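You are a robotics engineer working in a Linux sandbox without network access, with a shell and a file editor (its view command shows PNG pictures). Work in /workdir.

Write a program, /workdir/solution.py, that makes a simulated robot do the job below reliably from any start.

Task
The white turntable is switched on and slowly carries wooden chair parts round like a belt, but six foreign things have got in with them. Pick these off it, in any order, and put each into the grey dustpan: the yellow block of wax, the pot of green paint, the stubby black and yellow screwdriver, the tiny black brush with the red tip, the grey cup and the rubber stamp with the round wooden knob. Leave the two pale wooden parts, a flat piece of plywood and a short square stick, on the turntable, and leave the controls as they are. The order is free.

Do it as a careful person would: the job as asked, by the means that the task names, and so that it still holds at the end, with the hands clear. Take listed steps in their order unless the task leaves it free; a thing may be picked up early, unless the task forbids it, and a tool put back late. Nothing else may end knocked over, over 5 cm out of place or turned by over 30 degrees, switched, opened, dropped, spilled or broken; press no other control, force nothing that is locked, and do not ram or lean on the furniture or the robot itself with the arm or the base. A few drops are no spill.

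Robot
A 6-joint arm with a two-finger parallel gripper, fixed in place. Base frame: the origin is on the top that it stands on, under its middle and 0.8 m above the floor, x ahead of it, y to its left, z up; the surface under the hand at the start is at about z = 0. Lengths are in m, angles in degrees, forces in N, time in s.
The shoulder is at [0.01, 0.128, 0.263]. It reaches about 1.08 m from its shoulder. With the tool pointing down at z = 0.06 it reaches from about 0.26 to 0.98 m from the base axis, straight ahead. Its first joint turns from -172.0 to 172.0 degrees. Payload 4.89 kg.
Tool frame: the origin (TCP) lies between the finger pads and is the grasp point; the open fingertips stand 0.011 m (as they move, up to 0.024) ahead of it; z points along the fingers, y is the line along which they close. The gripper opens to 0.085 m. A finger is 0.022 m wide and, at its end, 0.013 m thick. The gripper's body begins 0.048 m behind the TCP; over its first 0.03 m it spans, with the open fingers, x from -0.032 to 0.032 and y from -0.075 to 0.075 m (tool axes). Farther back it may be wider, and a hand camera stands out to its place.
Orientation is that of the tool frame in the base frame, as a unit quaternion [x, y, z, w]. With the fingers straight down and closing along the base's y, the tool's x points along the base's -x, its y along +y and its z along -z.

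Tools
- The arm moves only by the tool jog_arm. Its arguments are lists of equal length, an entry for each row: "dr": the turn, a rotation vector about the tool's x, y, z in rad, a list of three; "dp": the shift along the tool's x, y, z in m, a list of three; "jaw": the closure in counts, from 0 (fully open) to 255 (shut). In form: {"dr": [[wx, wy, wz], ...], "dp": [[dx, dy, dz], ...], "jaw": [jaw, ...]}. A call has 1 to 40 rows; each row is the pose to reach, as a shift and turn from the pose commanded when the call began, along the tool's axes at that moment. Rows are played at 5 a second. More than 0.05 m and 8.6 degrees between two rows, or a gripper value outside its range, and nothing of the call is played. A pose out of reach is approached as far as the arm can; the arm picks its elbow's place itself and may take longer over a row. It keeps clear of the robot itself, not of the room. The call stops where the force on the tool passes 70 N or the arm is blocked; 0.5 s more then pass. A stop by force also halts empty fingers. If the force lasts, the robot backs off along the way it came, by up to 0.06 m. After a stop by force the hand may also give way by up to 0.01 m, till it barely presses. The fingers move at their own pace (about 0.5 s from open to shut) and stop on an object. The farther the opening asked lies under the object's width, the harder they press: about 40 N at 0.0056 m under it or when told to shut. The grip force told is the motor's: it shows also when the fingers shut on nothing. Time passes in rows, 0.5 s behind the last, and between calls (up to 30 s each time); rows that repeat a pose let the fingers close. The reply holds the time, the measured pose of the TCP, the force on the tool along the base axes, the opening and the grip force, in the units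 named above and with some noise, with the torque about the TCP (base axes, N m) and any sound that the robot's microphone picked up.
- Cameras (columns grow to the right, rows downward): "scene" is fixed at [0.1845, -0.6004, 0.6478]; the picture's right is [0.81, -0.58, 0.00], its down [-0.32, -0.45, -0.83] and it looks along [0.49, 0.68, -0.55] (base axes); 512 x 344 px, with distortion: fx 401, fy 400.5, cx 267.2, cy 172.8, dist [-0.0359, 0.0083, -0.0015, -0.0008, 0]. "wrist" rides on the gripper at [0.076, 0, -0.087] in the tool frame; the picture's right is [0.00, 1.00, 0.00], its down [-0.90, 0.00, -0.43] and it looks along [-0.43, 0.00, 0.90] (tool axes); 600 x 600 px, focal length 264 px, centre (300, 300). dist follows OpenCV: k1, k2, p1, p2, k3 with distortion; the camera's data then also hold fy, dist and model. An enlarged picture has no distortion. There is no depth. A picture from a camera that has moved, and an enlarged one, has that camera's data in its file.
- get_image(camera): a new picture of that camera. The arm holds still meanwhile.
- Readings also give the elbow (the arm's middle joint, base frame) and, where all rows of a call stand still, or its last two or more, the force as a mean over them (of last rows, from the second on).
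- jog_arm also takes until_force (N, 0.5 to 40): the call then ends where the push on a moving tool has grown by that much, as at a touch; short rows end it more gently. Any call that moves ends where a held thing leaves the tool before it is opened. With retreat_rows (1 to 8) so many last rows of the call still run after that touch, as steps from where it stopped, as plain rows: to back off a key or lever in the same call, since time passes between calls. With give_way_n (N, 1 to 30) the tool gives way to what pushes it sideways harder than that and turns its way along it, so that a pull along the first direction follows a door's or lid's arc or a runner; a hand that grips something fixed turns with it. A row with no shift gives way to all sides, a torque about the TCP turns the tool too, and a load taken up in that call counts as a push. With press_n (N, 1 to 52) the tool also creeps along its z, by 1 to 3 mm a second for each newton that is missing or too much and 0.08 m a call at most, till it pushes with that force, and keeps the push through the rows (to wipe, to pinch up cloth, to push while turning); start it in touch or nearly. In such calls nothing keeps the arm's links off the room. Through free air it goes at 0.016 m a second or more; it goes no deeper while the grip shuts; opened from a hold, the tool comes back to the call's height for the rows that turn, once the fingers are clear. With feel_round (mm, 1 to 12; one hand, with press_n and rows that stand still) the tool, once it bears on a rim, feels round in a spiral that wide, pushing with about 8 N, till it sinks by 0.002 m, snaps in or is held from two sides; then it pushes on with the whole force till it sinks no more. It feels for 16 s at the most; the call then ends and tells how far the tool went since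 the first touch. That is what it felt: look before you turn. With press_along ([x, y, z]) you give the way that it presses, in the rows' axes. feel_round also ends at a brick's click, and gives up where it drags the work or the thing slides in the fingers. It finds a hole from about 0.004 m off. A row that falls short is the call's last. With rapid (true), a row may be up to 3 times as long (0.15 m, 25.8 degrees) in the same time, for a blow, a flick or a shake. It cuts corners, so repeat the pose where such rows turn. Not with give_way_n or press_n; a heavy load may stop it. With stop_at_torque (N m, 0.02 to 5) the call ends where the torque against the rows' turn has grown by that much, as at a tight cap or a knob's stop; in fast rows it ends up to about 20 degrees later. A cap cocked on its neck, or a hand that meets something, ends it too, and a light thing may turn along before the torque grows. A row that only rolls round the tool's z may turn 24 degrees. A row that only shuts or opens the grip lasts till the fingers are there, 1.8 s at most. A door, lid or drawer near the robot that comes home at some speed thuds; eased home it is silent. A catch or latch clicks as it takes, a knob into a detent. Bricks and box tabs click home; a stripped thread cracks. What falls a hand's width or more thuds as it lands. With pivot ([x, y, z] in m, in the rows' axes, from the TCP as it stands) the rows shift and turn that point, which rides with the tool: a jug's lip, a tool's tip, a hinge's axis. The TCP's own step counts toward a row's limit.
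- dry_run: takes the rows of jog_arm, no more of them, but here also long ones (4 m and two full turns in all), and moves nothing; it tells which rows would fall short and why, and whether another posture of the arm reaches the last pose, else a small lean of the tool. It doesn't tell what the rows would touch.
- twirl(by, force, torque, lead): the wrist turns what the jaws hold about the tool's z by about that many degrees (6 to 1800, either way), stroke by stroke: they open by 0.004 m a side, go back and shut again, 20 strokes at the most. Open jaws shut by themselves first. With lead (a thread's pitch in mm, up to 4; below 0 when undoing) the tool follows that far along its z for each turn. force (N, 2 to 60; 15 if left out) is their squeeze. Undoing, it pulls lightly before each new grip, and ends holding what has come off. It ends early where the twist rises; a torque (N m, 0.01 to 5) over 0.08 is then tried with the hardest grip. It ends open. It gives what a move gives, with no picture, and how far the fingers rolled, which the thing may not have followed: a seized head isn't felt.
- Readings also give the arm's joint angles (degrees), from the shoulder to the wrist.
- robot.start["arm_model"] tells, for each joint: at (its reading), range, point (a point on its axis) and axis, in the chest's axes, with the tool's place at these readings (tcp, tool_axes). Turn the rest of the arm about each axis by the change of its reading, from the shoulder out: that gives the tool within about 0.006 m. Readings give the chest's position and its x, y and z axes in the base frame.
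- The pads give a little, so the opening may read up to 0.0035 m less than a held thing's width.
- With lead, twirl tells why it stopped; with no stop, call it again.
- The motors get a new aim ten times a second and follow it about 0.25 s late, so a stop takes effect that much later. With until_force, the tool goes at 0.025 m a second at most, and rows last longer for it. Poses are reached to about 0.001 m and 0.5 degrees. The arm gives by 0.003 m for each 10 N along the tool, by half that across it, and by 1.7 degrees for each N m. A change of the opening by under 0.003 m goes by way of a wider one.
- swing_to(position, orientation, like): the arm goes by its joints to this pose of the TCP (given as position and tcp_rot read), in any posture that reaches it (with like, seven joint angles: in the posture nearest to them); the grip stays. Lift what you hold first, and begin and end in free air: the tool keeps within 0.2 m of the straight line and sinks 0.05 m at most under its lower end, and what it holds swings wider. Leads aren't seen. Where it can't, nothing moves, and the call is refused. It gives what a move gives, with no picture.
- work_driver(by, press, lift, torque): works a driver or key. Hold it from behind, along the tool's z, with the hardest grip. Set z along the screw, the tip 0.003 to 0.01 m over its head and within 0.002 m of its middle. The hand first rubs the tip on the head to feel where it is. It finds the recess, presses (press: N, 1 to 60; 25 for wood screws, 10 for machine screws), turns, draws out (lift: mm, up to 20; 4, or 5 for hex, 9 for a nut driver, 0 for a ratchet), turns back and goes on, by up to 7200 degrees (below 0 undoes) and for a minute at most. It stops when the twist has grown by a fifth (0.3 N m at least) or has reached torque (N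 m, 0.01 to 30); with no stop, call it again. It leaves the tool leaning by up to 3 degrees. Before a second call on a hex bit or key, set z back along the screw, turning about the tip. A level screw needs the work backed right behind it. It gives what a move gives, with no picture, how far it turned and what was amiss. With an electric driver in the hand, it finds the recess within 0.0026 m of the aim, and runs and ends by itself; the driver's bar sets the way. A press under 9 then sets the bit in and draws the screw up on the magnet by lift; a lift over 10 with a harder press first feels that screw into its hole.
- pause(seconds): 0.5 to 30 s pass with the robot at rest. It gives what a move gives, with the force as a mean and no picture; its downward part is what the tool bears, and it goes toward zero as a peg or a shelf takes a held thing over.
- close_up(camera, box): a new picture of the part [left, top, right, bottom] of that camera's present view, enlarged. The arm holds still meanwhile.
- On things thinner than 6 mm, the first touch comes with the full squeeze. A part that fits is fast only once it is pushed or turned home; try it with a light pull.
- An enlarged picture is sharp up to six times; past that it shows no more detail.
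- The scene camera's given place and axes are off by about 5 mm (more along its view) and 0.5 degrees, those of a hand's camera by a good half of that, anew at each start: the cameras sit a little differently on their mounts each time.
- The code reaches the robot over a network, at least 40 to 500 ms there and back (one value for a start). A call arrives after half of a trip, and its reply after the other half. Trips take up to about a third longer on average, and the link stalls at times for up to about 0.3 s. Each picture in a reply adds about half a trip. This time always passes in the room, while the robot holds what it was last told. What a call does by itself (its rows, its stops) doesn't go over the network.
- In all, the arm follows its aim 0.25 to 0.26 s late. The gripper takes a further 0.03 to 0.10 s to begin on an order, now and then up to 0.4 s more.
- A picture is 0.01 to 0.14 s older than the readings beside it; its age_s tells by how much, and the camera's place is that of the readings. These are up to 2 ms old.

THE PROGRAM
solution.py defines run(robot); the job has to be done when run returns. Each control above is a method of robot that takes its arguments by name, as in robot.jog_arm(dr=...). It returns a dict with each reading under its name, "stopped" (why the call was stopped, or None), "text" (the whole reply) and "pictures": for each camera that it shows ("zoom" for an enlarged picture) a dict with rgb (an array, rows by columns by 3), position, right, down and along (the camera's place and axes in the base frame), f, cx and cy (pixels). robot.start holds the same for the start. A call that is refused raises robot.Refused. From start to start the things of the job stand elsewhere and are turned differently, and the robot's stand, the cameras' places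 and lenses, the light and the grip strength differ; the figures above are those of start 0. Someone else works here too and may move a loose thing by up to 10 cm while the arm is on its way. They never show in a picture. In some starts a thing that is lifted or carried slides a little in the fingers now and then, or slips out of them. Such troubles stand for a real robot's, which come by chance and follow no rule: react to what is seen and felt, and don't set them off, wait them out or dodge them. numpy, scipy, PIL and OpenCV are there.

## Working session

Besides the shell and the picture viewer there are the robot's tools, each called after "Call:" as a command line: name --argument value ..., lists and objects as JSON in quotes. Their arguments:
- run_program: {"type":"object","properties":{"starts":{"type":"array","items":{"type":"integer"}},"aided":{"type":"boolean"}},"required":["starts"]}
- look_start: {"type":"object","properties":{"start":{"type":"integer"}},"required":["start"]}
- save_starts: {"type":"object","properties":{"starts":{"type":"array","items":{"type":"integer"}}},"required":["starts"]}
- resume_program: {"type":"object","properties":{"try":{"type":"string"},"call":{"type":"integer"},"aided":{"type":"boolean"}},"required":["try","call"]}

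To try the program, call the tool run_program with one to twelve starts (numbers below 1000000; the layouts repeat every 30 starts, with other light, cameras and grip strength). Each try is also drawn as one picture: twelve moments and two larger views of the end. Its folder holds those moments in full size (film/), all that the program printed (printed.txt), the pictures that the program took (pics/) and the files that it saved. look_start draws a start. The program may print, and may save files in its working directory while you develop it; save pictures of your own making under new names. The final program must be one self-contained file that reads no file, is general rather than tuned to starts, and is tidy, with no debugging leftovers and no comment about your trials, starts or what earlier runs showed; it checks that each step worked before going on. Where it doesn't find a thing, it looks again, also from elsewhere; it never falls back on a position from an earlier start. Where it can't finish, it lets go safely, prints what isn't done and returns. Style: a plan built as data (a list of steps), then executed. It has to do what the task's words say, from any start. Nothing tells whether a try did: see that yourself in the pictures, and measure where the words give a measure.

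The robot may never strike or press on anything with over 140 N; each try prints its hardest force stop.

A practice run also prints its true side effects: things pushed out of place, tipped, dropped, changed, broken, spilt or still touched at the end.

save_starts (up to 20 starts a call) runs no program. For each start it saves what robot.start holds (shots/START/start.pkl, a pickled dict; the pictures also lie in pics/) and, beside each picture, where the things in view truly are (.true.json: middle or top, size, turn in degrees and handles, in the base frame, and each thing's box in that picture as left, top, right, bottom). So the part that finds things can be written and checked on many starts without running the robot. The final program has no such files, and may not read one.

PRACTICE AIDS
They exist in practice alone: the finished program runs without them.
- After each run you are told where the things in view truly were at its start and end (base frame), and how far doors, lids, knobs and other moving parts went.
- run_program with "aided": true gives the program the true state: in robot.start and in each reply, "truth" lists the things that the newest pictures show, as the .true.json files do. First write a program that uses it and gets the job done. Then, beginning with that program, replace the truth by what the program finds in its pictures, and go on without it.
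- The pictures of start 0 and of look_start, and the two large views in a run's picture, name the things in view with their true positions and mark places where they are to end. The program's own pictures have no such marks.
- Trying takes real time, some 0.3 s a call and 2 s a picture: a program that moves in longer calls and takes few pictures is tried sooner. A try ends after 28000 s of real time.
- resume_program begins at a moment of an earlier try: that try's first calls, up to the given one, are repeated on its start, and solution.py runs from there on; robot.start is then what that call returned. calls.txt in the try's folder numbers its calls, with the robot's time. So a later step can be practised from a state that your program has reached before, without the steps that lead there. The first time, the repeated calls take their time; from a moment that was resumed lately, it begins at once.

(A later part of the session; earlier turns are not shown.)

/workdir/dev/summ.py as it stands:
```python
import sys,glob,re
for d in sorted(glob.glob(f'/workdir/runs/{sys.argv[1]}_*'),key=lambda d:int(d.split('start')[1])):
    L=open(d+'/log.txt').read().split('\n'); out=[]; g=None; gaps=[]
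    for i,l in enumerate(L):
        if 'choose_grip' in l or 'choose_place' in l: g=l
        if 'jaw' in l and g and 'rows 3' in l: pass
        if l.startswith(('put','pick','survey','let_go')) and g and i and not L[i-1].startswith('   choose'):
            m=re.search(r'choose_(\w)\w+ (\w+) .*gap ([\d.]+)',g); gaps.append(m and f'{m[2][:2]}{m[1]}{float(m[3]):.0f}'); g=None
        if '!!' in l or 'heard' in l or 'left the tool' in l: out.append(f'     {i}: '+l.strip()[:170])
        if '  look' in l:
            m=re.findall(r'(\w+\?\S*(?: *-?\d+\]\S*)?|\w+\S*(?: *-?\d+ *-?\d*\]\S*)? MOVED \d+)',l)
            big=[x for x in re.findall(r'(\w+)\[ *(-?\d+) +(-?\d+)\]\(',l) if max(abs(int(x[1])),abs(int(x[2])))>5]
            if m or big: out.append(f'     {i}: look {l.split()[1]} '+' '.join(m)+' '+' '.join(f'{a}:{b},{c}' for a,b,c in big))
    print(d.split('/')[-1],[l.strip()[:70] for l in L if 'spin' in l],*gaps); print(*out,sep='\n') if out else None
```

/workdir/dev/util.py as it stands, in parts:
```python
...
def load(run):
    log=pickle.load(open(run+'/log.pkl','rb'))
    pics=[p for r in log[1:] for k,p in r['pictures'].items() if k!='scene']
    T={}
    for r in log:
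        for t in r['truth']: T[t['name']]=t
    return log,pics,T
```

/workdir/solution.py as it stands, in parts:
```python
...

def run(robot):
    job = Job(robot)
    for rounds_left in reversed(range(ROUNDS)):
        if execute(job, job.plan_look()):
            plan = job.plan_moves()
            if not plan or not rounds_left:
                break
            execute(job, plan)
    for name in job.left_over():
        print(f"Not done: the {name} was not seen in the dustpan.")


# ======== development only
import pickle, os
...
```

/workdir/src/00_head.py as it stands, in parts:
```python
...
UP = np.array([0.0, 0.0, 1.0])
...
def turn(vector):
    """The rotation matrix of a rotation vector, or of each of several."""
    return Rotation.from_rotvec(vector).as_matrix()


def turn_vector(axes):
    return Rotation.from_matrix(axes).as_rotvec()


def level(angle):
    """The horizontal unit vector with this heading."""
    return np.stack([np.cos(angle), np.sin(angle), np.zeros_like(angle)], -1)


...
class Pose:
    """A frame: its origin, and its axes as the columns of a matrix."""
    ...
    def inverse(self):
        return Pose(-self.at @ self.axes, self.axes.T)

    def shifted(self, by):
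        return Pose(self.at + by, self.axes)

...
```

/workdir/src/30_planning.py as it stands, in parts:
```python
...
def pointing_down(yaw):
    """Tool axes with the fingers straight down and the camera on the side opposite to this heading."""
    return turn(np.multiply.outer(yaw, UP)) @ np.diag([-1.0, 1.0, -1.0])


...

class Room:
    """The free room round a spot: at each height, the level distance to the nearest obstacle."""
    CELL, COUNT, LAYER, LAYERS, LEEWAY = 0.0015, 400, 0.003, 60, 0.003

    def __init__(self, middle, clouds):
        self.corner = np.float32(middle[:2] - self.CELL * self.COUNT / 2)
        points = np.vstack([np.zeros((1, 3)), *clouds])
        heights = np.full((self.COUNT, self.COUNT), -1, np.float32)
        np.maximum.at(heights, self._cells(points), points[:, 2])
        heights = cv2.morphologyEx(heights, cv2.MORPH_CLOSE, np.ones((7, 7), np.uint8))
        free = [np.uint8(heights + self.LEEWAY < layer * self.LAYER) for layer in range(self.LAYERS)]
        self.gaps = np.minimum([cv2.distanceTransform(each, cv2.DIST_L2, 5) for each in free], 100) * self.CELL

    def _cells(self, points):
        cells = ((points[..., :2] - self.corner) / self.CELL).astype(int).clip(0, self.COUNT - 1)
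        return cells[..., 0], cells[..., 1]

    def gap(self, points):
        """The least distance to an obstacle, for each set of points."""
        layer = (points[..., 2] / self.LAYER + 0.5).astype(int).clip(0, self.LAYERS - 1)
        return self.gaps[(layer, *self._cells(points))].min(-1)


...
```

```bash
cd /workdir && python3 dev/summ.py 012; grep -n -A12 "pick screwdriver" runs/012_start70/log.txt | head -40
```

```text
012_start69 ['spin 0.0 hub [ 0.857 -0.047  0.08 ] wall -45.0 -0.184 shift [3.1  1.95'] stg12 stp14 cug12 cup14 pog12 pop11 scg12 scp13 wag12 wap15 brg7 brp5
     3: look 0 dustpan?[12  7](0.72) 
     4: look 1 dustpan?[12  7] 
     8: look 2 dustpan?[12  7] 
     10: look 3 dustpan[0 0](0.84) MOVED 14 
     128: look 16 dustpan?[2 3] pot?[-1  0] screwdriver?[4 3] brush?[3 2] 
012_start70 ['spin 0.0 hub [ 0.82 -0.01  0.08] wall -45.0 -0.186 shift [1.55 2.1  1.'] stg12 stp11 cug12 cup12 pog12 pop11 wag12 wap13 brg7 brp12 None None None None None
     112: !! pick Trouble('there is no room to grip the screwdriver')
     117: look 14 dustpan?[ stamp?[0 0] cup?[ 
     123: !! pick Trouble('there is no room to grip the screwdriver')
     127: look 16 dustpan?[ stamp?[-2 -1] cup?[1 0] 
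     133: !! pick Trouble('there is no room to grip the screwdriver')
     137: look 18 dustpan?[ stamp?[-2  0] cup?[1 0] 
     143: !! pick Trouble('there is no room to grip the screwdriver')
     147: look 20 dustpan?[ stamp?[-2  0] cup?[2 0] 
     153: !! pick Trouble('there is no room to grip the screwdriver')
     157: look 22 dustpan?[ stamp?[-1  0] cup?[-1  2] 
012_start71 ['spin 0.0 hub [ 0.858 -0.05   0.08 ] wall -44.0 -0.186 shift [ -1.25  -'] stg12 stp14 cug12 cup12 pog12 pop15 scg12 scp12 wag12 wap12 brg7 brp6
     3: look 0 dustpan?[40 74](0.61) 
     4: look 1 dustpan?[40 74] 
     8: look 2 dustpan?[40 74] 
     10: look 3 dustpan[-2 -3](0.79) MOVED 87 
     110: look 14 brush[-1 -3](0.76) MOVED 59 
     131: look 17 dustpan?[-1 -3] cup?[ pot?[ 
012_start72 ['spin 0.0 hub [ 0.82  -0.012  0.08 ] wall -44.0 -0.174 shift [ 1.55 -2.'] stg12 stp13 cug12 cup12 pog12 pop11 scg12 scg4 scp6 wag12 None wag12 None wag12 None wag12 None wag12 None brg7 brp13
     32: call 19 t 67.7 rows 39 jaw 185 [0.6338, -0.0302, 0.1981] 0.0234 0.1 stopped in row 8: the held thing left the tool; the commanded pose is  heard: thud
     33: !! put Trouble('the stamp slipped out of the fingers')
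     37: look 6 stamp[-2 -1](0.76) MOVED 66 
     90: !! pick Trouble('the screwdriver slipped out of the fingers')
     92: call 56 t 188.6 rows 3 jaw 187 [0.9071, -0.0541, 0.1616] 0.0231 0.0 stopped in row 1: the held thing left the tool; the commanded pose is
     93: !! let_go Trouble('the arm was stopped on its way (stopped in row 1: the held thing left the tool; the commanded pose is now the measured one)')
     96: look 13 cup?[-2 -1] pot?[0 0] screwdriver[ 3 -4](0.76) MOVED 12 
     131: !! put Trouble('there is no room for the wax in the dustpan')
     139: look 18 cup?[0 2] pot?[1 2] 
     147: look 20  plywood:6,3
     155: !! put Trouble('there is no room for the wax in the dustpan')
     163: look 21 cup?[-2  1] pot?[0 0] 
     179: !! put Trouble('there is no room for the wax in the dustpan')
     187: look 24 cup?[-2  1] pot?[-1  0] 
     203: !! put Trouble('there is no room for the wax in the dustpan')
     211: look 27 cup?[-4  2] pot?[1 0] 
     227: !! put Trouble('there is no room for the wax in the dustpan')
     235: look 30 cup?[-1  1] pot?[-2 -1] 
     260: look 34 cup?[-6 -1] pot?[-2 -1] dustpan:-8,-5
     262: look 35  dustpan:-8,-5
012_start73 ['spin 0.0 hub [ 0.571 -0.542  0.08 ] wall -89.0 -0.166 shift [ 0.    1.'] stg12 stp13 cug12 cup12 pog12 pop12 wag12 wap13 brg7 brp11 scg12 scp8
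     3: look 0 dustpan[-2 -2](0.86) MOVED 9 
     22: look 4  plywood:0,-6
     130: look 16 dustpan?[-2 -2] stamp?[-6  4] cup?[-4  2] stick:-6,0
012_start74 ['spin 0.0 hub [ 0.857 -0.044  0.08 ] wall -45.0 -0.178 shift [-2.25 -3.'] stg12 stp15 cug12 cup18 pog12 pop11 scg12 scp13 wag12 wap12 brg7 brp12 None None None None
     3: look 0 dustpan?[-6 -2](0.76) 
     4: look 1 dustpan?[-6 -2] 
     8: look 2 dustpan?[-6 -2] 
     20: look 4  plywood:6,1
     87: call 56 t 213.4 rows 3 jaw 127 [0.4628, -0.0022, 0.1626] 0.0425 0.1  heard: thud
     100: call 64 t 236.9 rows 14 jaw 144 [0.6077, -0.0055, 0.1491] 0.0372 0.0 stopped in row 11: the held thing left the tool; the commanded pose is
     101: !! put Trouble('the arm was stopped on its way (stopped in row 11: the held thing left the tool; the commanded pose is now the measured one)')
     105: look 13 dustpan?[0 1] cup?[ pot?[1 1] screwdriver?[-11  27] wax[0 2](0.94) MOVED 106 
     107: look 14 screwdriver[0 5](0.73) MOVED 24 
     132: !! pick Trouble('there is no room to grip the wax')
     136: look 17 dustpan?[-1  1] cup?[1 1] pot?[0 2] screwdriver?[4 7] brush?[-3  2] 
     142: !! pick Trouble('there is no room to grip the wax')
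     146: look 19 dustpan?[-1  1] cup?[ pot?[0 3] screwdriver?[-1  5] brush?[0 3] 
     152: !! pick Trouble('there is no room to grip the wax')
     156: look 21 dustpan?[-1  1] cup?[3 0] pot?[1 2] screwdriver?[0 5] brush?[0 2] 
     162: !! pick Trouble('there is no room to grip the wax')
     166: look 23 dustpan?[-1  1] cup?[3 0] pot?[1 2] screwdriver?[0 5] brush?[0 3] 
111:pick screwdriver
112-   choose_grip screwdriver None cpu 0.4
113-  !! pick Trouble('there is no room to grip the screwdriver')
114-let_go
115-   call 71 t 262.2 rows 3 jaw 214 [0.5636, -0.0723, 0.1653] 0.0143 0.1 
116-survey
117-   call 72 t 266.5 rows 15 jaw 0 [0.75, -0.0074, 0.3309] 0.0854 0.0 
118-  look 14 cpu 1.1 dustpan?[ 0 -2] screwdriver[ 1 -1](0.74) plywood[ 0 -1](0.87) stick[ 1 -1](0.89) stamp?[0 0] cup?[ 0 -1] pot[-2  0](0.55) wax[-2  0](0.81) brush[-2  1](0.80)
119-   call 74 t 271.8 rows 13 jaw 0 [0.5013, -0.0721, 0.3298] 0.0854 0.0 
120-  look 15 cpu 1.1 dustpan[ 0 -2](0.82) screwdriver[ 1 -1] plywood[ 0 -1] stick[ 1 -1] stamp[-2 -1](0.72) cup[1 0](0.85) pot[-3 -1](0.55) wax[-1 -1](0.91) brush[-3  0](0.70)
121-   choose_grip screwdriver None cpu 0.4
122:pick screwdriver
123-   choose_grip screwdriver None cpu 0.3
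124-  !! pick Trouble('there is no room to grip the screwdriver')
125-let_go
126-survey
127-   call 76 t 278.0 rows 13 jaw 0 [0.7505, -0.0089, 0.3303] 0.0854 0.1 
128-  look 16 cpu 1.0 dustpan?[ 0 -2] screwdriver[1 0](0.74) plywood[-1 -1](0.86) stick[1 0](0.86) stamp?[-2 -1] cup?[1 0] pot[-2  0](0.57) wax[-2  0](0.79) brush[-3  1](0.78)
129-   call 78 t 283.0 rows 13 jaw 0 [0.5014, -0.0714, 0.3297] 0.0854 0.0 
130-  look 17 cpu 1.2 dustpan[ 0 -2](0.83) screwdriver[1 0] plywood[-1 -1] stick[1 0] stamp[-2  0](0.71) cup[1 0](0.85) pot[-2 -1](0.56) wax[-1 -1](0.90) brush[-3  0](0.70)
131-   choose_grip screwdriver None cpu 0.3
132:pick screwdriver
133-   choose_grip screwdriver None cpu 0.3
134-  !! pick Trouble('there is no room to grip the screwdriver')
135-let_go
136-survey
137-   call 80 t 289.2 rows 13 jaw 0 [0.7494, -0.0086, 0.3305] 0.0854 0.1 
138-  look 18 cpu 0.9 dustpan?[ 0 -2] screwdriver[1 0](0.72) plywood[ 0 -1](0.86) stick[1 0](0.88) stamp?[-2  0] cup?[1 0] pot[-2  0](0.56) wax[-1 -1](0.81) brush[-2  1](0.80)
139-   call 82 t 294.1 rows 13 jaw 0 [0.5009, -0.0724, 0.3294] 0.0854 0.0 
140-  look 19 cpu 1.1 dustpan[ 0 -2](0.82) screwdriver[1 0] plywood[ 0 -1] stick[1 0] stamp[-2  0](0.71) cup[2 0](0.84) pot[-3 -1](0.55) wax[-1 -1](0.89) brush[-4  0](0.74)
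141-   choose_grip screwdriver None cpu 0.4
142:pick screwdriver
143-   choose_grip screwdriver None cpu 0.4
144-  !! pick Trouble('there is no room to grip the screwdriver')
145-let_go
146-survey
147-   call 84 t 300.3 rows 13 jaw 0 [0.7508, -0.0083, 0.3305] 0.0854 0.1 
148-  look 20 cpu 0.9 dustpan?[ 0 -2] screwdriver[1 0](0.74) plywood[ 0 -1](0.84) stick[1 0](0.88) stamp?[-2  0] cup?[2 0] pot[-2  0](0.55) wax[-1 -1](0.80) brush[-3  1](0.79)
149-   call 86 t 305.2 rows 13 jaw 0 [0.5007, -0.071, 0.3294] 0.0854 0.0 
150-  look 21 cpu 1.0 dustpan[ 0 -2](0.83) screwdriver[1 0] plywood[ 0 -1] stick[1 0] stamp[-1  0](0.72) cup[-1  2](0.84) pot[-3 -1](0.53) wax[-1 -1](0.90) brush[-2  0](0.72)
```

View /workdir/runs/012_start72/film.png

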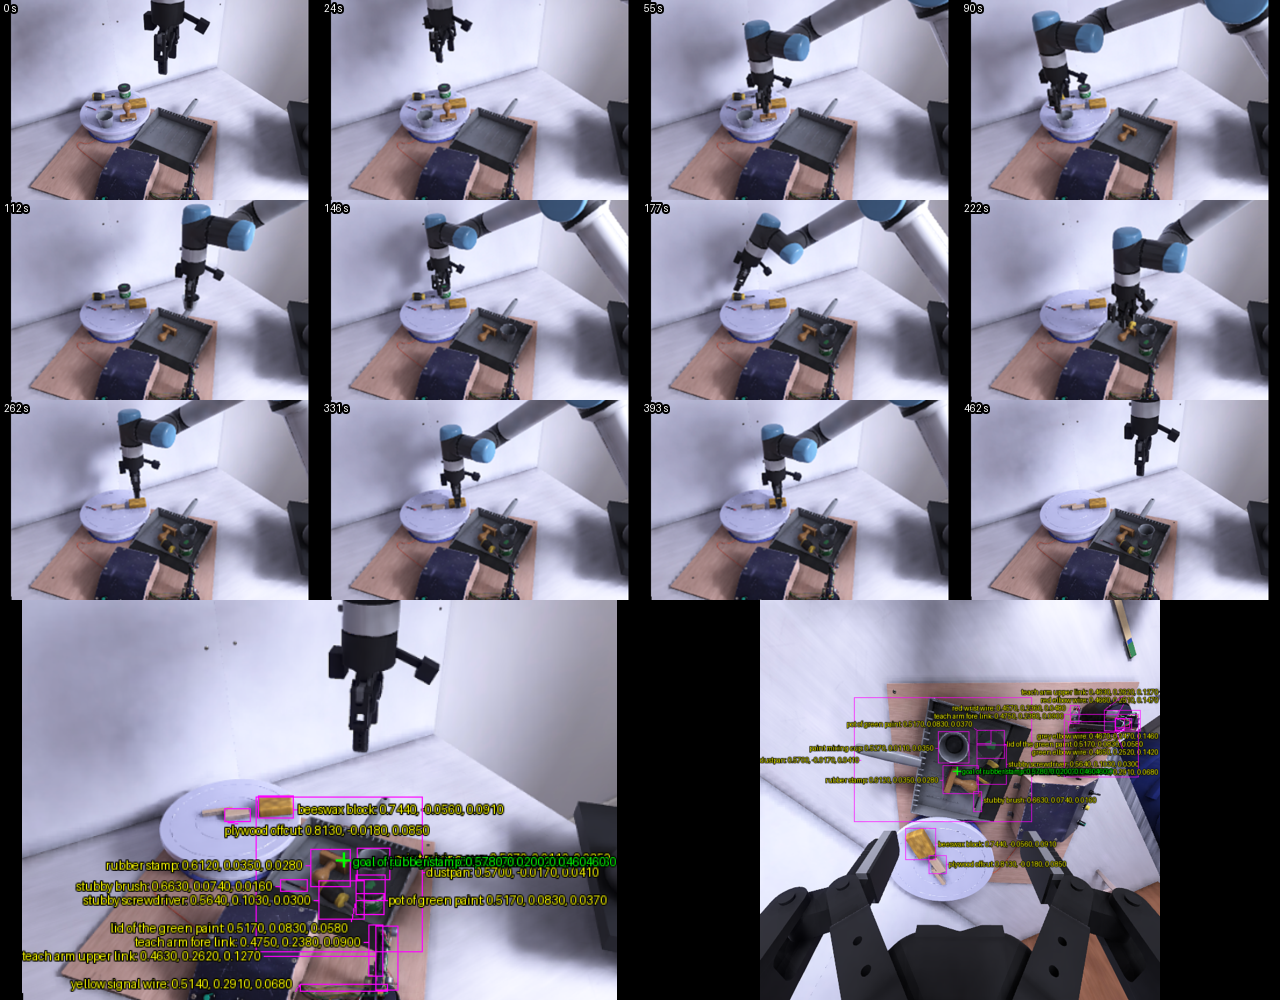

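```bash
cd /workdir && sed -n 72,135p runs/012_start74/log.txt | cut -c1-260; echo; sed -n 24,40p runs/012_start72/log.txt | cut -c1-260;  sed -n 78,132p runs/012_start72/log.txt | cut -c1-260
```

```text
pick screwdriver
   choose_grip screwdriver at [ 0.947 -0.089  0.108] lean [ -0. -24.   0.] twist 36 w 34 open 56 gap 12.0 cpu 0.4
   call 46 t 184.3 rows 22 jaw 0 [0.9464, -0.0891, 0.1662] 0.0851 0.2 
  look 10 cpu 1.3 dustpan[0 1] screwdriver[-1 -1](0.76) wax[0 0] brush[-1 -1](0.75) plywood[ 0 -1](0.85) stick[1 0](0.69) stamp[1 0] cup[ 0 -3] pot[0 0]
   choose_grip screwdriver at [ 0.943 -0.091  0.109] lean [  3. -32.   0.] twist 46 w 34 open 56 gap 12.0 cpu 0.4
   call 48 t 189.0 rows 6 jaw 88 [0.944, -0.091, 0.165] 0.0561 0.1 
   call 49 t 193.3 rows 17 jaw 88 [0.9426, -0.091, 0.1083] 0.0561 0.0 
   call 50 t 195.2 rows 3 jaw 187 [0.9426, -0.0909, 0.1085] 0.0358 25.9 
   call 51 t 197.1 rows 5 jaw 187 [0.9421, -0.0896, 0.1605] 0.0358 25.7 
put screwdriver
   choose_place screwdriver at [ 0.456 -0.     0.042] lean [  3. -32.   0.] twist 46 w 34 open 43 gap 12.9 cpu 2.6
   call 52 t 205.3 rows 23 jaw 187 [0.4627, -0.0021, 0.1626] 0.0349 25.4 
  look 11 cpu 1.1 dustpan[0 1](0.67) wax[0 0] brush[-1  0] plywood stick stamp[1 0](0.51) cup[ 0 -3](0.65) pot[1 1](0.59)
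   choose_place screwdriver at [ 0.456 -0.     0.042] lean [  3. -32.   0.] twist 46 w 34 open 43 gap 12.9 cpu 2.3
   call 54 t 210.6 rows 3 jaw 187 [0.4628, -0.0022, 0.1626] 0.0349 25.6 
   call 55 t 211.7 rows 33 jaw 187 [0.4628, -0.0022, 0.1626] 0.0349 26.4 
   call 56 t 213.4 rows 3 jaw 127 [0.4628, -0.0022, 0.1626] 0.0425 0.1  heard: thud
   call 57 t 214.8 rows 3 jaw 127 [0.4629, -0.0025, 0.1614] 0.0425 0.1 
pick wax
   choose_grip wax at [ 0.779 -0.089  0.106] lean [-0.  0.  0.] twist 45 w 45 open 67 gap 12.0 cpu 0.4
   call 58 t 219.4 rows 16 jaw 0 [0.7794, -0.0881, 0.1557] 0.0852 0.1 
  look 12 cpu 1.4 dustpan[0 1] wax[ 1 -1](0.88) brush[-1  0] plywood[-1 -1](0.87) stick[1 0] stamp[-2  1](0.54) cup[ 1 -4] pot[1 1] screwdriver[-11  27]
   choose_grip wax at [ 0.78  -0.09   0.106] lean [-0.  0.  0.] twist 44 w 45 open 67 gap 12.0 cpu 0.4
   call 60 t 223.7 rows 3 jaw 55 [0.78, -0.0893, 0.1552] 0.0673 0.1 
   call 61 t 227.6 rows 15 jaw 55 [0.779, -0.0915, 0.1054] 0.0673 0.2 
   call 62 t 229.3 rows 3 jaw 144 [0.7789, -0.0915, 0.1061] 0.0447 20.1 
   call 63 t 231.0 rows 4 jaw 144 [0.7785, -0.0913, 0.1458] 0.0447 20.7 
put wax
   choose_place wax at [0.551 0.023 0.039] lean [-0.  0.  0.] twist 101 w 45 open 54 gap 12.0 cpu 2.7
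   call 64 t 236.9 rows 14 jaw 144 [0.6077, -0.0055, 0.1491] 0.0372 0.0 stopped in row 11: the held thing left the tool; the commanded pose is
  !! put Trouble('the arm was stopped on its way (stopped in row 11: the held thing left the tool; the commanded pose is now the measured one)')
let_go
survey
   call 66 t 242.7 rows 17 jaw 0 [0.7886, -0.0405, 0.3276] 0.085 0.1 
  look 13 cpu 1.1 dustpan?[0 1] brush[-1  3](0.56) plywood[1 1](0.87) stick[1 0](0.87) stamp[1 1](0.64) cup?[ 1 -4] pot?[1 1] screwdriver?[-11  27] wax[0 2](0.94) MOVED 106
   call 68 t 248.2 rows 15 jaw 0 [0.4927, -0.0255, 0.3324] 0.085 0.2 
  look 14 cpu 1.4 dustpan[-1  1](0.85) brush[-1  3] plywood(0.75) stick stamp[3 2](0.66) cup[ 2 -1](0.81) pot[1 3](0.58) screwdriver[0 5](0.73) MOVED 24 wax[0 2](0.74)
   choose_grip wax None cpu 0.4
   choose_grip brush at [ 0.955 -0.014  0.104] lean [-0.  0.  0.] twist -3 w 5 open 16 gap 6.6 cpu 0.5
   choose_grip wax None cpu 0.5
pick brush
   choose_grip brush at [ 0.955 -0.014  0.104] lean [-0.  0.  0.] twist -3 w 5 open 16 gap 6.6 cpu 0.5
   call 70 t 258.2 rows 23 jaw 0 [0.954, -0.0136, 0.1434] 0.085 0.1 
  look 15 cpu 1.1 dustpan[-1  1] brush[-2  1](0.82) plywood[1 0](0.87) stick[0 1](0.89) stamp[3 2] cup[ 2 -1] pot[1 3] screwdriver[0 5] wax[0 2]
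   choose_grip brush at [ 0.954 -0.016  0.104] lean [-0.  0.  0.] twist -3 w 5 open 16 gap 6.6 cpu 0.7
   call 72 t 262.4 rows 3 jaw 208 [0.9554, -0.017, 0.1436] 0.0152 0.1 
   call 73 t 265.6 rows 17 jaw 208 [0.9542, -0.0154, 0.104] 0.0152 0.1 stopped in row 12: the force on the tool changed by as much as was ask
   call 74 t 267.2 rows 3 jaw 208 [0.9542, -0.0155, 0.1054] 0.0152 0.0 
   call 75 t 268.9 rows 3 jaw 255 [0.9532, -0.0158, 0.105] 0.0047 23.1 
   call 76 t 270.6 rows 4 jaw 255 [0.9538, -0.0167, 0.1441] 0.0047 22.4 
put brush
   choose_place brush at [0.52  0.029 0.037] lean [-0.  0.  0.] twist -4 w 5 open 14 gap 12.2 cpu 1.7
   call 77 t 277.5 rows 21 jaw 255 [0.5215, 0.0289, 0.1456] 0.0047 22.7 
  look 16 cpu 1.1 dustpan[-1  1](0.74) plywood stick stamp[3 2] cup[1 1](0.75) pot[0 2](0.61) screwdriver[-1  3](0.71) wax[0 2]
   choose_place brush at [0.527 0.017 0.037] lean [-0.  0.  0.] twist -33 w 5 open 14 gap 11.7 cpu 2.1
   call 79 t 284.1 rows 8 jaw 255 [0.5251, 0.0166, 0.1443] 0.0047 22.7 
   call 80 t 290.4 rows 30 jaw 255 [0.5265, 0.0181, 0.038] 0.0047 22.8 stopped in row 27: the force on the tool changed by as much as was ask
   call 81 t 292.1 rows 3 jaw 214 [0.5265, 0.0181, 0.038] 0.0139 0.0 
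   call 82 t 294.4 rows 7 jaw 214 [0.5245, 0.0181, 0.1443] 0.0139 0.1 
pick wax
   choose_grip wax None cpu 0.3
  !! pick Trouble('there is no room to grip the wax')
let_go
survey

   call 13 t 53.1 rows 18 jaw 89 [0.7465, 0.0353, 0.1467] 0.0553 0.0 
   call 14 t 54.7 rows 3 jaw 185 [0.7465, 0.0354, 0.1471] 0.0311 29.8 
   call 15 t 56.6 rows 6 jaw 185 [0.7472, 0.0358, 0.2284] 0.0311 29.5 
put stamp
   choose_place stamp at [ 0.633 -0.031  0.08 ] lean [-0.  0.  0.] twist 19 w 33 open 42 gap 12.6 cpu 2.0
   call 16 t 61.1 rows 8 jaw 185 [0.6327, -0.0313, 0.2269] 0.0311 29.5 
  look 5 cpu 0.9 dustpan[-2  1](0.79) cup[-1 -1] pot[-1  0] screwdriver[-1  0] wax[-1  0] brush[-1 -1] plywood[ 3 -2] stick[-1  1]
   choose_place stamp at [ 0.634 -0.03   0.08 ] lean [-0.  0.  0.] twist 19 w 33 open 42 gap 12.6 cpu 2.0
   call 18 t 65.5 rows 3 jaw 185 [0.6342, -0.0299, 0.2275] 0.0311 30.1 
   call 19 t 67.7 rows 39 jaw 185 [0.6338, -0.0302, 0.1981] 0.0234 0.1 stopped in row 8: the held thing left the tool; the commanded pose is  heard: thud
  !! put Trouble('the stamp slipped out of the fingers')
let_go
survey
   call 21 t 71.4 rows 10 jaw 0 [0.7505, -0.0121, 0.3287] 0.0851 0.0 
  look 6 cpu 1.7 dustpan[2 1](0.80) cup[-1  0](0.79) pot[-1  1](0.72) screwdriver[-1  1](0.74) wax[-3  1](0.90) brush[ 0 -1](0.69) plywood[1 0](0.88) stick[-1  1](0.87) stamp[-2 -1](0.76) MOVED 66
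   call 23 t 76.1 rows 11 jaw 0 [0.5477, 0.026, 0.3305] 0.0851 0.0 
  look 7 cpu 0.9 dustpan[-2  0](0.81) cup[-1  0] pot[-1  1] screwdriver[-1  1] wax[-3  0](0.84) brush[ 0 -1](0.66) plywood[1 0] stick stamp[-4 -2](0.77)
   call 45 t 160.8 rows 3 jaw 125 [0.5144, 0.0797, 0.1866] 0.0513 36.7 
   call 46 t 167.5 rows 34 jaw 125 [0.5141, 0.0806, 0.0587] 0.0513 37.0 stopped in row 30: the force on the tool changed by as much as was ask
   call 47 t 168.9 rows 3 jaw 74 [0.5141, 0.0806, 0.0587] 0.0608 0.1 
   call 48 t 171.0 rows 7 jaw 74 [0.5131, 0.0815, 0.1662] 0.0608 0.1 
pick screwdriver
   choose_grip screwdriver at [ 0.907 -0.054  0.108] lean [ -0. -32.   0.] twist 39 w 34 open 56 gap 12.0 cpu 0.5
   call 49 t 176.3 rows 20 jaw 0 [0.9071, -0.0553, 0.1653] 0.0849 0.0 
  look 12 cpu 1.0 dustpan[-2  0] screwdriver[-3  0](0.75) wax[-1  1] brush[-1 -1](0.76) plywood[-1  1](0.86) stick[ 0 -1](0.72) stamp[-4 -3] cup[-2 -1] pot[0 0]
   choose_grip screwdriver at [ 0.907 -0.054  0.11 ] lean [  6. -24.   0.] twist 41 w 34 open 56 gap 12.0 cpu 0.4
   call 51 t 179.8 rows 5 jaw 88 [0.9085, -0.0522, 0.1649] 0.056 0.1 
   call 52 t 183.6 rows 16 jaw 88 [0.9085, -0.0543, 0.1094] 0.056 0.1 
   call 53 t 185.0 rows 3 jaw 187 [0.9084, -0.0542, 0.1096] 0.0361 37.8 
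   call 54 t 186.6 rows 5 jaw 187 [0.9071, -0.0542, 0.1618] 0.0231 0.1 
  !! pick Trouble('the screwdriver slipped out of the fingers')
let_go
   call 56 t 188.6 rows 3 jaw 187 [0.9071, -0.0541, 0.1616] 0.0231 0.0 stopped in row 1: the held thing left the tool; the commanded pose is 
  !! let_go Trouble('the arm was stopped on its way (stopped in row 1: the held thing left the tool; the commanded pose is now the measured one)')
survey
   call 57 t 192.0 rows 14 jaw 0 [0.7494, -0.0101, 0.3289] 0.0852 0.0 
  look 13 cpu 1.1 dustpan[-2  0](0.81) wax[-2 -1](0.90) brush[-1  0](0.70) plywood[1 0](0.87) stick[-1 -1](0.84) stamp[-2 -1](0.74) cup?[-2 -1] pot?[0 0] screwdriver[ 3 -4](0.76) MOVED 12
   call 59 t 196.1 rows 11 jaw 0 [0.5443, 0.0243, 0.3311] 0.0852 0.1 
  look 14 cpu 1.2 dustpan[-1  0](0.79) wax[-3  0](0.84) brush[-1 -2](0.65) plywood[1 0] stick stamp[-4 -2](0.73) cup[-2  1](0.83) pot[-1  0](0.57) screwdriver[ 3 -4]
   choose_grip screwdriver at [ 0.909 -0.038  0.105] lean [-0.  0.  0.] twist 45 w 34 open 45 gap 6.3 cpu 0.3
   choose_grip wax at [ 0.741 -0.054  0.106] lean [-0.  0.  0.] twist 41 w 45 open 67 gap 12.0 cpu 0.4
   choose_grip brush at [0.918 0.013 0.104] lean [-0.  0.  0.] twist -5 w 5 open 16 gap 6.6 cpu 0.6
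pick screwdriver
   choose_grip screwdriver at [ 0.909 -0.038  0.105] lean [-0.  0.  0.] twist 45 w 34 open 45 gap 6.3 cpu 0.4
   call 61 t 204.3 rows 19 jaw 0 [0.9104, -0.0395, 0.1659] 0.0852 0.0 
  look 15 cpu 1.1 dustpan[-1  0] wax[-3  0] brush[-1 -1](0.76) plywood[-1  0](0.88) stick[-3  0](0.78) stamp[-4 -2] cup[-2  1] pot[-1  0] screwdriver[ 2 -4](0.74)
   choose_grip screwdriver at [ 0.907 -0.036  0.105] lean [-0.  0.  0.] twist 51 w 34 open 41 gap 4.5 cpu 0.4
   call 63 t 207.7 rows 4 jaw 133 [0.9064, -0.0348, 0.165] 0.0407 0.0 
   call 64 t 211.7 rows 17 jaw 133 [0.9069, -0.0356, 0.1055] 0.0407 0.0 
   call 65 t 213.1 rows 3 jaw 187 [0.9069, -0.0356, 0.1057] 0.0361 37.7 
   call 66 t 214.8 rows 5 jaw 187 [0.9073, -0.0364, 0.1595] 0.0361 38.0 
put screwdriver
   choose_place screwdriver at [0.582 0.085 0.038] lean [-0.  0.  0.] twist -25 w 34 open 43 gap 5.9 cpu 2.5
   call 67 t 221.6 rows 17 jaw 187 [0.5809, 0.0857, 0.157] 0.0354 37.6 
  look 16 cpu 1.0 dustpan[-1  0] wax[-3  0] brush[-1 -1] plywood stick stamp[-4 -2](0.31) cup[0 2](0.78) pot[1 2](0.62)
   choose_place screwdriver at [0.582 0.085 0.038] lean [-0.  0.  0.] twist -25 w 34 open 43 gap 5.9 cpu 2.1
   call 69 t 226.3 rows 3 jaw 187 [0.5828, 0.0852, 0.1562] 0.0354 37.6 
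   call 70 t 232.6 rows 33 jaw 187 [0.5822, 0.084, 0.0395] 0.0354 37.8 stopped in row 28: the force on the tool changed by as much as was ask
   call 71 t 234.0 rows 3 jaw 127 [0.5822, 0.084, 0.0395] 0.0429 0.0 
   call 72 t 236.0 rows 7 jaw 127 [0.5818, 0.0835, 0.1553] 0.0429 0.0 
pick wax
   choose_grip wax at [ 0.741 -0.054  0.106] lean [-0.  0.  0.] twist 41 w 45 open 67 gap 12.0 cpu 0.4
   call 73 t 240.5 rows 15 jaw 0 [0.7406, -0.0523, 0.1584] 0.0851 0.0 
  look 17 cpu 1.4 dustpan[-1  0] wax[-1 -1](0.88) brush[-1 -1] plywood[-2 -1](0.90) stick[-2  1](0.66) stamp[ 0 -3](0.59) cup[0 2] pot[1 2] screwdriver[-1 -2](0.55)
   choose_grip wax at [ 0.743 -0.055  0.106] lean [-0.  0.  0.] twist 42 w 45 open 67 gap 12.0 cpu 0.3
   call 75 t 243.8 rows 3 jaw 55 [0.7428, -0.0544, 0.1585] 0.0674 0.1 
   call 76 t 247.7 rows 16 jaw 55 [0.744, -0.0561, 0.1053] 0.0674 0.1 
   call 77 t 249.6 rows 3 jaw 144 [0.744, -0.056, 0.1056] 0.045 36.8 
   call 78 t 251.0 rows 4 jaw 144 [0.7418, -0.0556, 0.1463] 0.045 37.1 
put wax
   choose_place wax None cpu 1.8
  !! put Trouble('there is no room for the wax in the dustpan')
```

View /workdir/runs/012_start74/film.png

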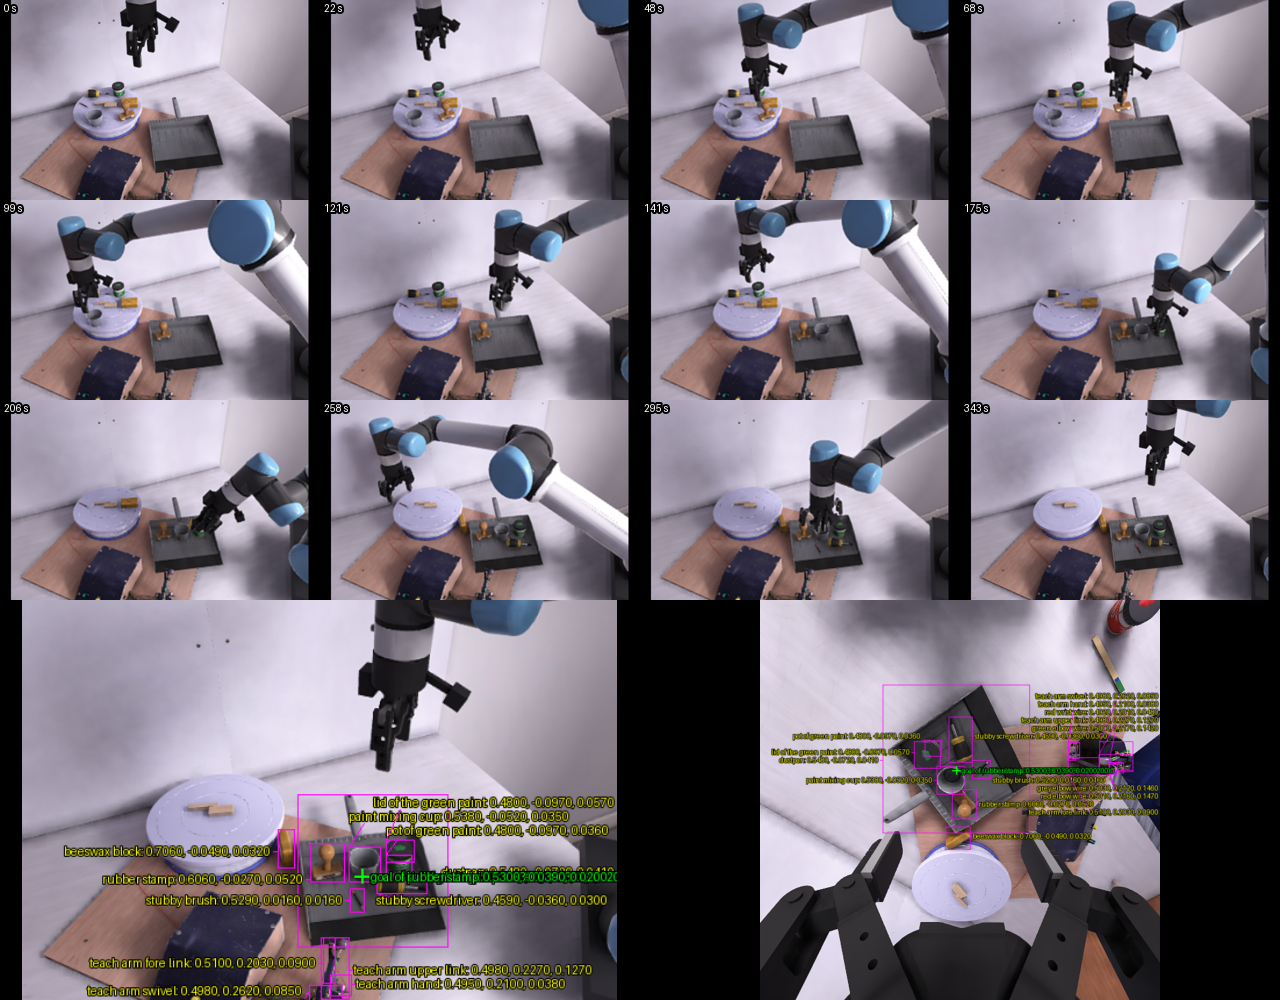

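```bash
cd /workdir && sed -n 50,57p runs/012_start74/calls.txt | cut -c1-400; ls runs/012_start74; python3 - <<'E'
import pickle
s=pickle.load(open('/workdir/shots/0/start.pkl','rb')) if __import__('os').path.exists('/workdir/shots/0/start.pkl') else None
print(s.keys()); print(s['arm_model'])
E
ls dev shots
```

```text
50 195.2 s jog_arm
51 197.1 s jog_arm
52 205.3 s jog_arm
53 205.7 s get_image
54 210.6 s jog_arm
55 211.7 s jog_arm
56 213.4 s jog_arm
57 214.8 s jog_arm
calls.txt
film
film.png
log.txt
looks.pkl
pics
printed.txt
solution.py
dict_keys(['stopped', 'text', 't', 'position', 'tcp_rot', 'wrist_force', 'moment', 'grip_width', 'gripper_force', 'joint angles', 'elbow', 'chest position', 'chest axes', 'pictures', 'arm_model'])
{'at': [21.39, -3.23, 0.0, 98.34, 95.06, 89.94, 21.35], 'range': [[-170.0, 170.0], [-95.0, 112.0], [0.0, 0.0], [2.0, 164.0], [-66.0, 273.0], [-170.0, 170.0], [-175.0, 175.0]], 'point': [[0.06, 0.0, 0.0], [0.0097, 0.1285, 0.0], [0.0097, 0.1285, 0.0], [0.0352, -0.0022, 0.4244], [0.3987, 0.1402, 0.3894], [0.3524, 0.2585, 0.3894], [0.4454, 0.295, 0.2893]], 'axis': [[0.0, 0.0, 1.0], [-0.3647, 0.9311, 0.0], [0.0, 0.0, 0.0], [-0.3647, 0.9311, 0.0], [0.3647, -0.9311, 0.0], [-0.9311, -0.3647, 0.0009], [-0.0012, 0.0006, -1.0]], 'slides': [False, False, False, False, False, False, False], 'tcp': [0.4452, 0.2951, 0.1473], 'tool_axes': [[-1.0, -0.0007, 0.0012], [-0.0007, 1.0, 0.0006], [-0.0012, 0.0006, -1.0]]}
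dev:
a.png
b.png
base.py
build.sh
collect1.py
ed.py
look.py
m0.png
m1.png
m2.png
montage.py
overlay.py
scores.pkl
spy.py
summ.py
t_pads.py
t_pads2.py
t_scene.py
t_scores.py
t_wrist.py
util.py

shots:
0
1
10
11
12
13
14
15
16
17
18
19
2
20
21
22
23
24
25
26
27
28
29
3
4
5
6
7
8
9
```

```bash
cd /workdir && cat src/00_head.py src/30_planning.py > solution.py && python3 - <<'E'
s=open('/workdir/solution.py').read()
s=s[:s.index('class Room:')]
s+='''
def run(robot):
    r=robot.start
    cur=Pose(np.array(r["position"]), Rotation.from_quat(r["tcp_rot"]).as_matrix())
    print(r['joint angles'])
    def dry(poses):
        rows=[cur.inverse()*p for p in poses]
        return robot.dry_run(dp=[x.at.tolist() for x in rows],dr=[turn_vector(x.axes).tolist() for x in rows],jaw=[187]*len(rows))
    d=dry([cur.shifted(-UP*0.01*k) for k in range(1,4)]); print({k:v for k,v in d.items() if k!='pictures'})
    d=dry([cur.shifted(np.array([0.03*k,0,0])) for k in range(1,4)]); print(d['text'])
    rows=[cur.inverse()*cur.shifted(-UP*0.005*k) for k in range(1,4)]
    d=robot.jog_arm(dp=[x.at.tolist() for x in rows],dr=[turn_vector(x.axes).tolist() for x in rows],jaw=[187]*len(rows),until_force=4); print({k:v for k,v in d.items() if k!='pictures'})
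'''
open('/workdir/solution.py','w').write(s)
E
```

```text
(no output)
```

Call:
resume_program --try "012_start74" --call 54

```text
start 74: the program ran to its end; ended at 207 s after 3 calls; force stops 0; side effects: stubby screwdriver is still touched; picture: runs/013_start74/film.png
truly, at the start (base frame, m): beeswax block middle [0.779, -0.089, 0.091], turned -152.0 degrees; dustpan middle [0.548, -0.072, 0.041], turned 119.0 degrees; pot of green paint middle [0.855, -0.137, 0.103], turned -152.0 degrees; stubby screwdriver middle [0.935, -0.095, 0.096], turned -152.0 degrees; stubby brush middle [0.956, -0.018, 0.082], turned -13.0 degrees; paint mixing cup middle [0.848, 0.054, 0.103], turned -171.0 degrees; rubber stamp middle [0.754, -0.017, 0.119], turned -132.0 degrees; red elbow wire middle [0.501, 0.216, 0.147]; teach arm upper link middle [0.498, 0.227, 0.127], turned to -0.0 degrees (shut 0.0, open 60.0); teach arm fore link middle [0.51, 0.203, 0.09], turned to 0.0 degrees (shut 0.0, open 100.0); plywood offcut middle [0.848, -0.053, 0.085], turned -152.0 degrees; lid of the green paint middle [0.855, -0.137, 0.124], turned -152.0 degrees; turntable plate middle [0.859, -0.047, 0.072], turned to -17.2 degrees (shut 0.0, open 90.0); yellow signal wire middle [0.55, 0.255, 0.068]; grey signal wire middle [0.555, 0.254, 0.064]; teach arm swivel middle [0.498, 0.262, 0.085], turned to -0.0 degrees (shut 0.0, open -45.0)
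truly, at the end (base frame, m): beeswax block middle [0.779, -0.089, 0.091], turned -152.0 degrees; dustpan middle [0.548, -0.072, 0.041], turned 119.0 degrees; pot of green paint middle [0.48, -0.096, 0.036], turned -147.0 degrees; stubby screwdriver middle [0.454, -0.006, 0.149], turned -165.0 degrees; stubby brush middle [0.956, -0.018, 0.082], turned -13.0 degrees; paint mixing cup middle [0.536, -0.059, 0.035], turned 166.0 degrees; rubber stamp middle [0.607, -0.027, 0.052], turned -142.0 degrees; lid of the green paint middle [0.48, -0.097, 0.057], turned -147.0 degrees; grey elbow wire middle [0.503, 0.212, 0.146]; red elbow wire middle [0.501, 0.216, 0.147]; teach arm fore link middle [0.51, 0.203, 0.09], turned to 0.0 degrees (shut 0.0, open 100.0); green elbow wire middle [0.5, 0.217, 0.142]; red wrist wire middle [0.492, 0.201, 0.048]; teach arm upper link middle [0.498, 0.227, 0.127], turned to -0.0 degrees (shut 0.0, open 60.0); teach arm hand middle [0.495, 0.21, 0.038], turned to 0.0 degrees (shut 0.0, open 110.0); teach arm swivel middle [0.498, 0.262, 0.085], turned to -0.0 degrees (shut 0.0, open -45.0)
truly, parts that move: teach arm upper link turns from 0 (shut) to 60 (open) degrees: -0 at the start, -0 to -0 on the way, -0 at the end; teach arm fore link turns from 0 (shut) to 100 (open) degrees: 0 at the start, 0 to 0 on the way, 0 at the end; turntable plate turns from 0 (shut) to 90 (open) degrees: -17.2 at the start, -17.3 to -17 on the way, -17.2 at the end; teach arm swivel turns from 0 (shut) to -45 (open) degrees: -0 at the start, -0 to -0 on the way, -0 at the end; teach arm hand turns from 0 (shut) to 110 (open) degrees: 0 at the start, 0 to 0 on the way, 0 at the end; turntable knob turns from -135 (shut) to 135 (open) degrees: 25 at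 the start, 25 to 25 on the way, 25 at the end; yellow play button slides from 0 (shut) to 1 (open) mm: -0 at the start, -0 to -0 on the way, -0 at the end
[-33.8, -0.1, 0.0, 157.4, 182.0, 68.8, -43.1]
{'stopped': None, 'text': "would fall short: row 1, 2, 3 (row 1: the arm would meet the robot's body; short by 0.01 m and 0.0 degrees; no clear posture reaches the last pose from here; it does with the tool turned by [-11.0, 8.0, -6.0] degrees about the base axes)", 'would fall short': "row 1, 2, 3 (row 1: the arm would meet the robot's body; short by 0.01 m and 0.0 degrees; no clear posture reaches the last pose from here; it does with the tool turned by [-11.0, 8.0, -6.0] degrees about the base axes)"}
every row is in reach
{'stopped': None, 'text': "t: 207.2\nposition: [0.4625, -0.003, 0.1633]\ntcp_rot: [-0.118, 0.954, 0.01, 0.277]\nwrist_force: [0.2, 0.1, -1.2]\nmoment: [0.03, 0.01, 0.01]\ngrip_width: 0.0342\ngripper_force: 25.8\njoint angles: [-33.8, -0.1, 0.0, 157.4, 182.0, 68.8, -43.1]\nelbow: [0.0646, 0.005, 0.691]\nout of reach, approached as far as the arm can: row 1 (row 1: the arm would meet the robot's body; short by 0.005 m and 0.0 degrees)\njoints allow a turn about the tool's z of: [210.0, -130.0]\nchest position: [0.0001, 0.0, 0.2632]\nchest axes: [[1.0, 0.0, 0.0], [0.0, 1.0, 0.0], [0.0, 0.0, 1.0]]", 't': 207.2, 'position': [0.4625, -0.003, 0.1633], 'tcp_rot': [-0.118, 0.954, 0.01, 0.277], 'wrist_force': [0.2, 0.1, -1.2], 'moment': [0.03, 0.01, 0.01], 'grip_width': 0.0342, 'gripper_force': 25.8, 'joint angles': [-33.8, -0.1, 0.0, 157.4, 182.0, 68.8, -43.1], 'elbow': [0.0646, 0.005, 0.691], 'out of reach, approached as far as the arm can': "row 1 (row 1: the arm would meet the robot's body; short by 0.005 m and 0.0 degrees)", "joints allow a turn about the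 tool's z of": [210.0, -130.0], 'chest position': [0.0001, 0.0, 0.2632], 'chest axes': [[1.0, 0.0, 0.0], [0.0, 1.0, 0.0], [0.0, 0.0, 1.0]]}
```

```bash
cd /workdir && cat src/00_head.py src/30_planning.py > solution.py && python3 - <<'E'
s=open('/workdir/solution.py').read()
s=s[:s.index('class Room:')]
s+='''
def run(robot):
    import pickle
    r=robot.start
    cur=Pose(np.array(r["position"]), Rotation.from_quat(r["tcp_rot"]).as_matrix())
    def dry(poses):
        rows=[cur.inverse()*p for p in poses]
        return robot.dry_run(dp=[x.at.tolist() for x in rows],dr=[turn_vector(x.axes).tolist() for x in rows],jaw=[0]*len(rows))
    rng=np.random.default_rng(0); out=[]
    for k in range(400):
        h=rng.uniform(-0.9,0.3); z=rng.uniform(0.03,0.25); yaw=h+rng.uniform(-2.4,2.0)
        lean=np.radians([rng.uniform(-20,20),rng.uniform(-40,40),0])
        axes=pointing_down(yaw)@turn(lean)
        rs=np.arange(0.62,0.24,-0.01)[:37] if k%4 else np.arange(0.72,1.09,0.01)[:37]
        poses=[Pose(level(np.array(h))*q+UP*z,axes) for q in rs]
        mid=Pose((cur.at+poses[0].at)/2+UP*0.05,pointing_down((yaw+0)/2))
        try: d=dry([mid]+poses)
        except robot.Refused as e: continue
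        out.append(dict(h=h,z=z,yaw=yaw,lean=lean,rs=rs,axes=axes,text=d['text']))
    pickle.dump(out,open('reach.pkl','wb'))
'''
open('/workdir/solution.py','w').write(s)
E
```

```text
(no output)
```

Call:
run_program --starts '[60]' --aided true

```text
start 60: the program ran to its end; ended at 94 s after 400 calls; force stops 0; side effects: none; picture: runs/014_start60/film.png
truly, at the start (base frame, m): beeswax block middle [0.779, -0.089, 0.091], turned -152.0 degrees; dustpan middle [0.545, -0.069, 0.041], turned -61.0 degrees; pot of green paint middle [0.855, -0.137, 0.103], turned -152.0 degrees; stubby screwdriver middle [0.935, -0.096, 0.096], turned -152.0 degrees; stubby brush middle [0.938, -0.006, 0.082], turned -152.0 degrees; paint mixing cup middle [0.87, 0.029, 0.103], turned 20.0 degrees; rubber stamp middle [0.77, 0.005, 0.119], turned 94.0 degrees; teach arm upper link middle [0.498, 0.227, 0.127], turned to -0.0 degrees (shut 0.0, open 60.0); teach arm swivel middle [0.498, 0.262, 0.085], turned to -0.0 degrees (shut 0.0, open -45.0); teach arm fore link middle [0.51, 0.203, 0.09], turned to 0.0 degrees (shut 0.0, open 100.0); yellow signal wire middle [0.55, 0.255, 0.068]; green signal wire middle [0.548, 0.262, 0.063]; grey signal wire middle [0.555, 0.254, 0.064]; sleeved lead middle [0.535, 0.28, 0.053]; white potentiometer lead middle [0.525, 0.284, 0.045]; red potentiometer lead middle [0.537, 0.267, 0.037]
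truly, at the end (base frame, m): beeswax block middle [0.779, -0.089, 0.091], turned -152.0 degrees; dustpan middle [0.545, -0.069, 0.041], turned -61.0 degrees; pot of green paint middle [0.855, -0.137, 0.103], turned -152.0 degrees; stubby screwdriver middle [0.935, -0.096, 0.096], turned -152.0 degrees; stubby brush middle [0.938, -0.006, 0.082], turned -152.0 degrees; paint mixing cup middle [0.87, 0.029, 0.103], turned 20.0 degrees; rubber stamp middle [0.77, 0.005, 0.119], turned 94.0 degrees; teach arm upper link middle [0.498, 0.227, 0.127], turned to -0.0 degrees (shut 0.0, open 60.0); teach arm swivel middle [0.498, 0.262, 0.085], turned to -0.0 degrees (shut 0.0, open -45.0); teach arm fore link middle [0.51, 0.203, 0.09], turned to 0.0 degrees (shut 0.0, open 100.0); yellow signal wire middle [0.55, 0.255, 0.068]; green signal wire middle [0.548, 0.262, 0.063]; grey signal wire middle [0.555, 0.254, 0.064]; sleeved lead middle [0.535, 0.28, 0.053]; white potentiometer lead middle [0.525, 0.284, 0.045]; red potentiometer lead middle [0.537, 0.267, 0.037]
truly, parts that move: teach arm upper link turns from 0 (shut) to 60 (open) degrees: -0 at the start, -0 to -0 on the way, -0 at the end; teach arm swivel turns from 0 (shut) to -45 (open) degrees: -0 at the start, -0 to -0 on the way, -0 at the end; teach arm fore link turns from 0 (shut) to 100 (open) degrees: 0 at the start, 0 to 0 on the way, 0 at the end
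```

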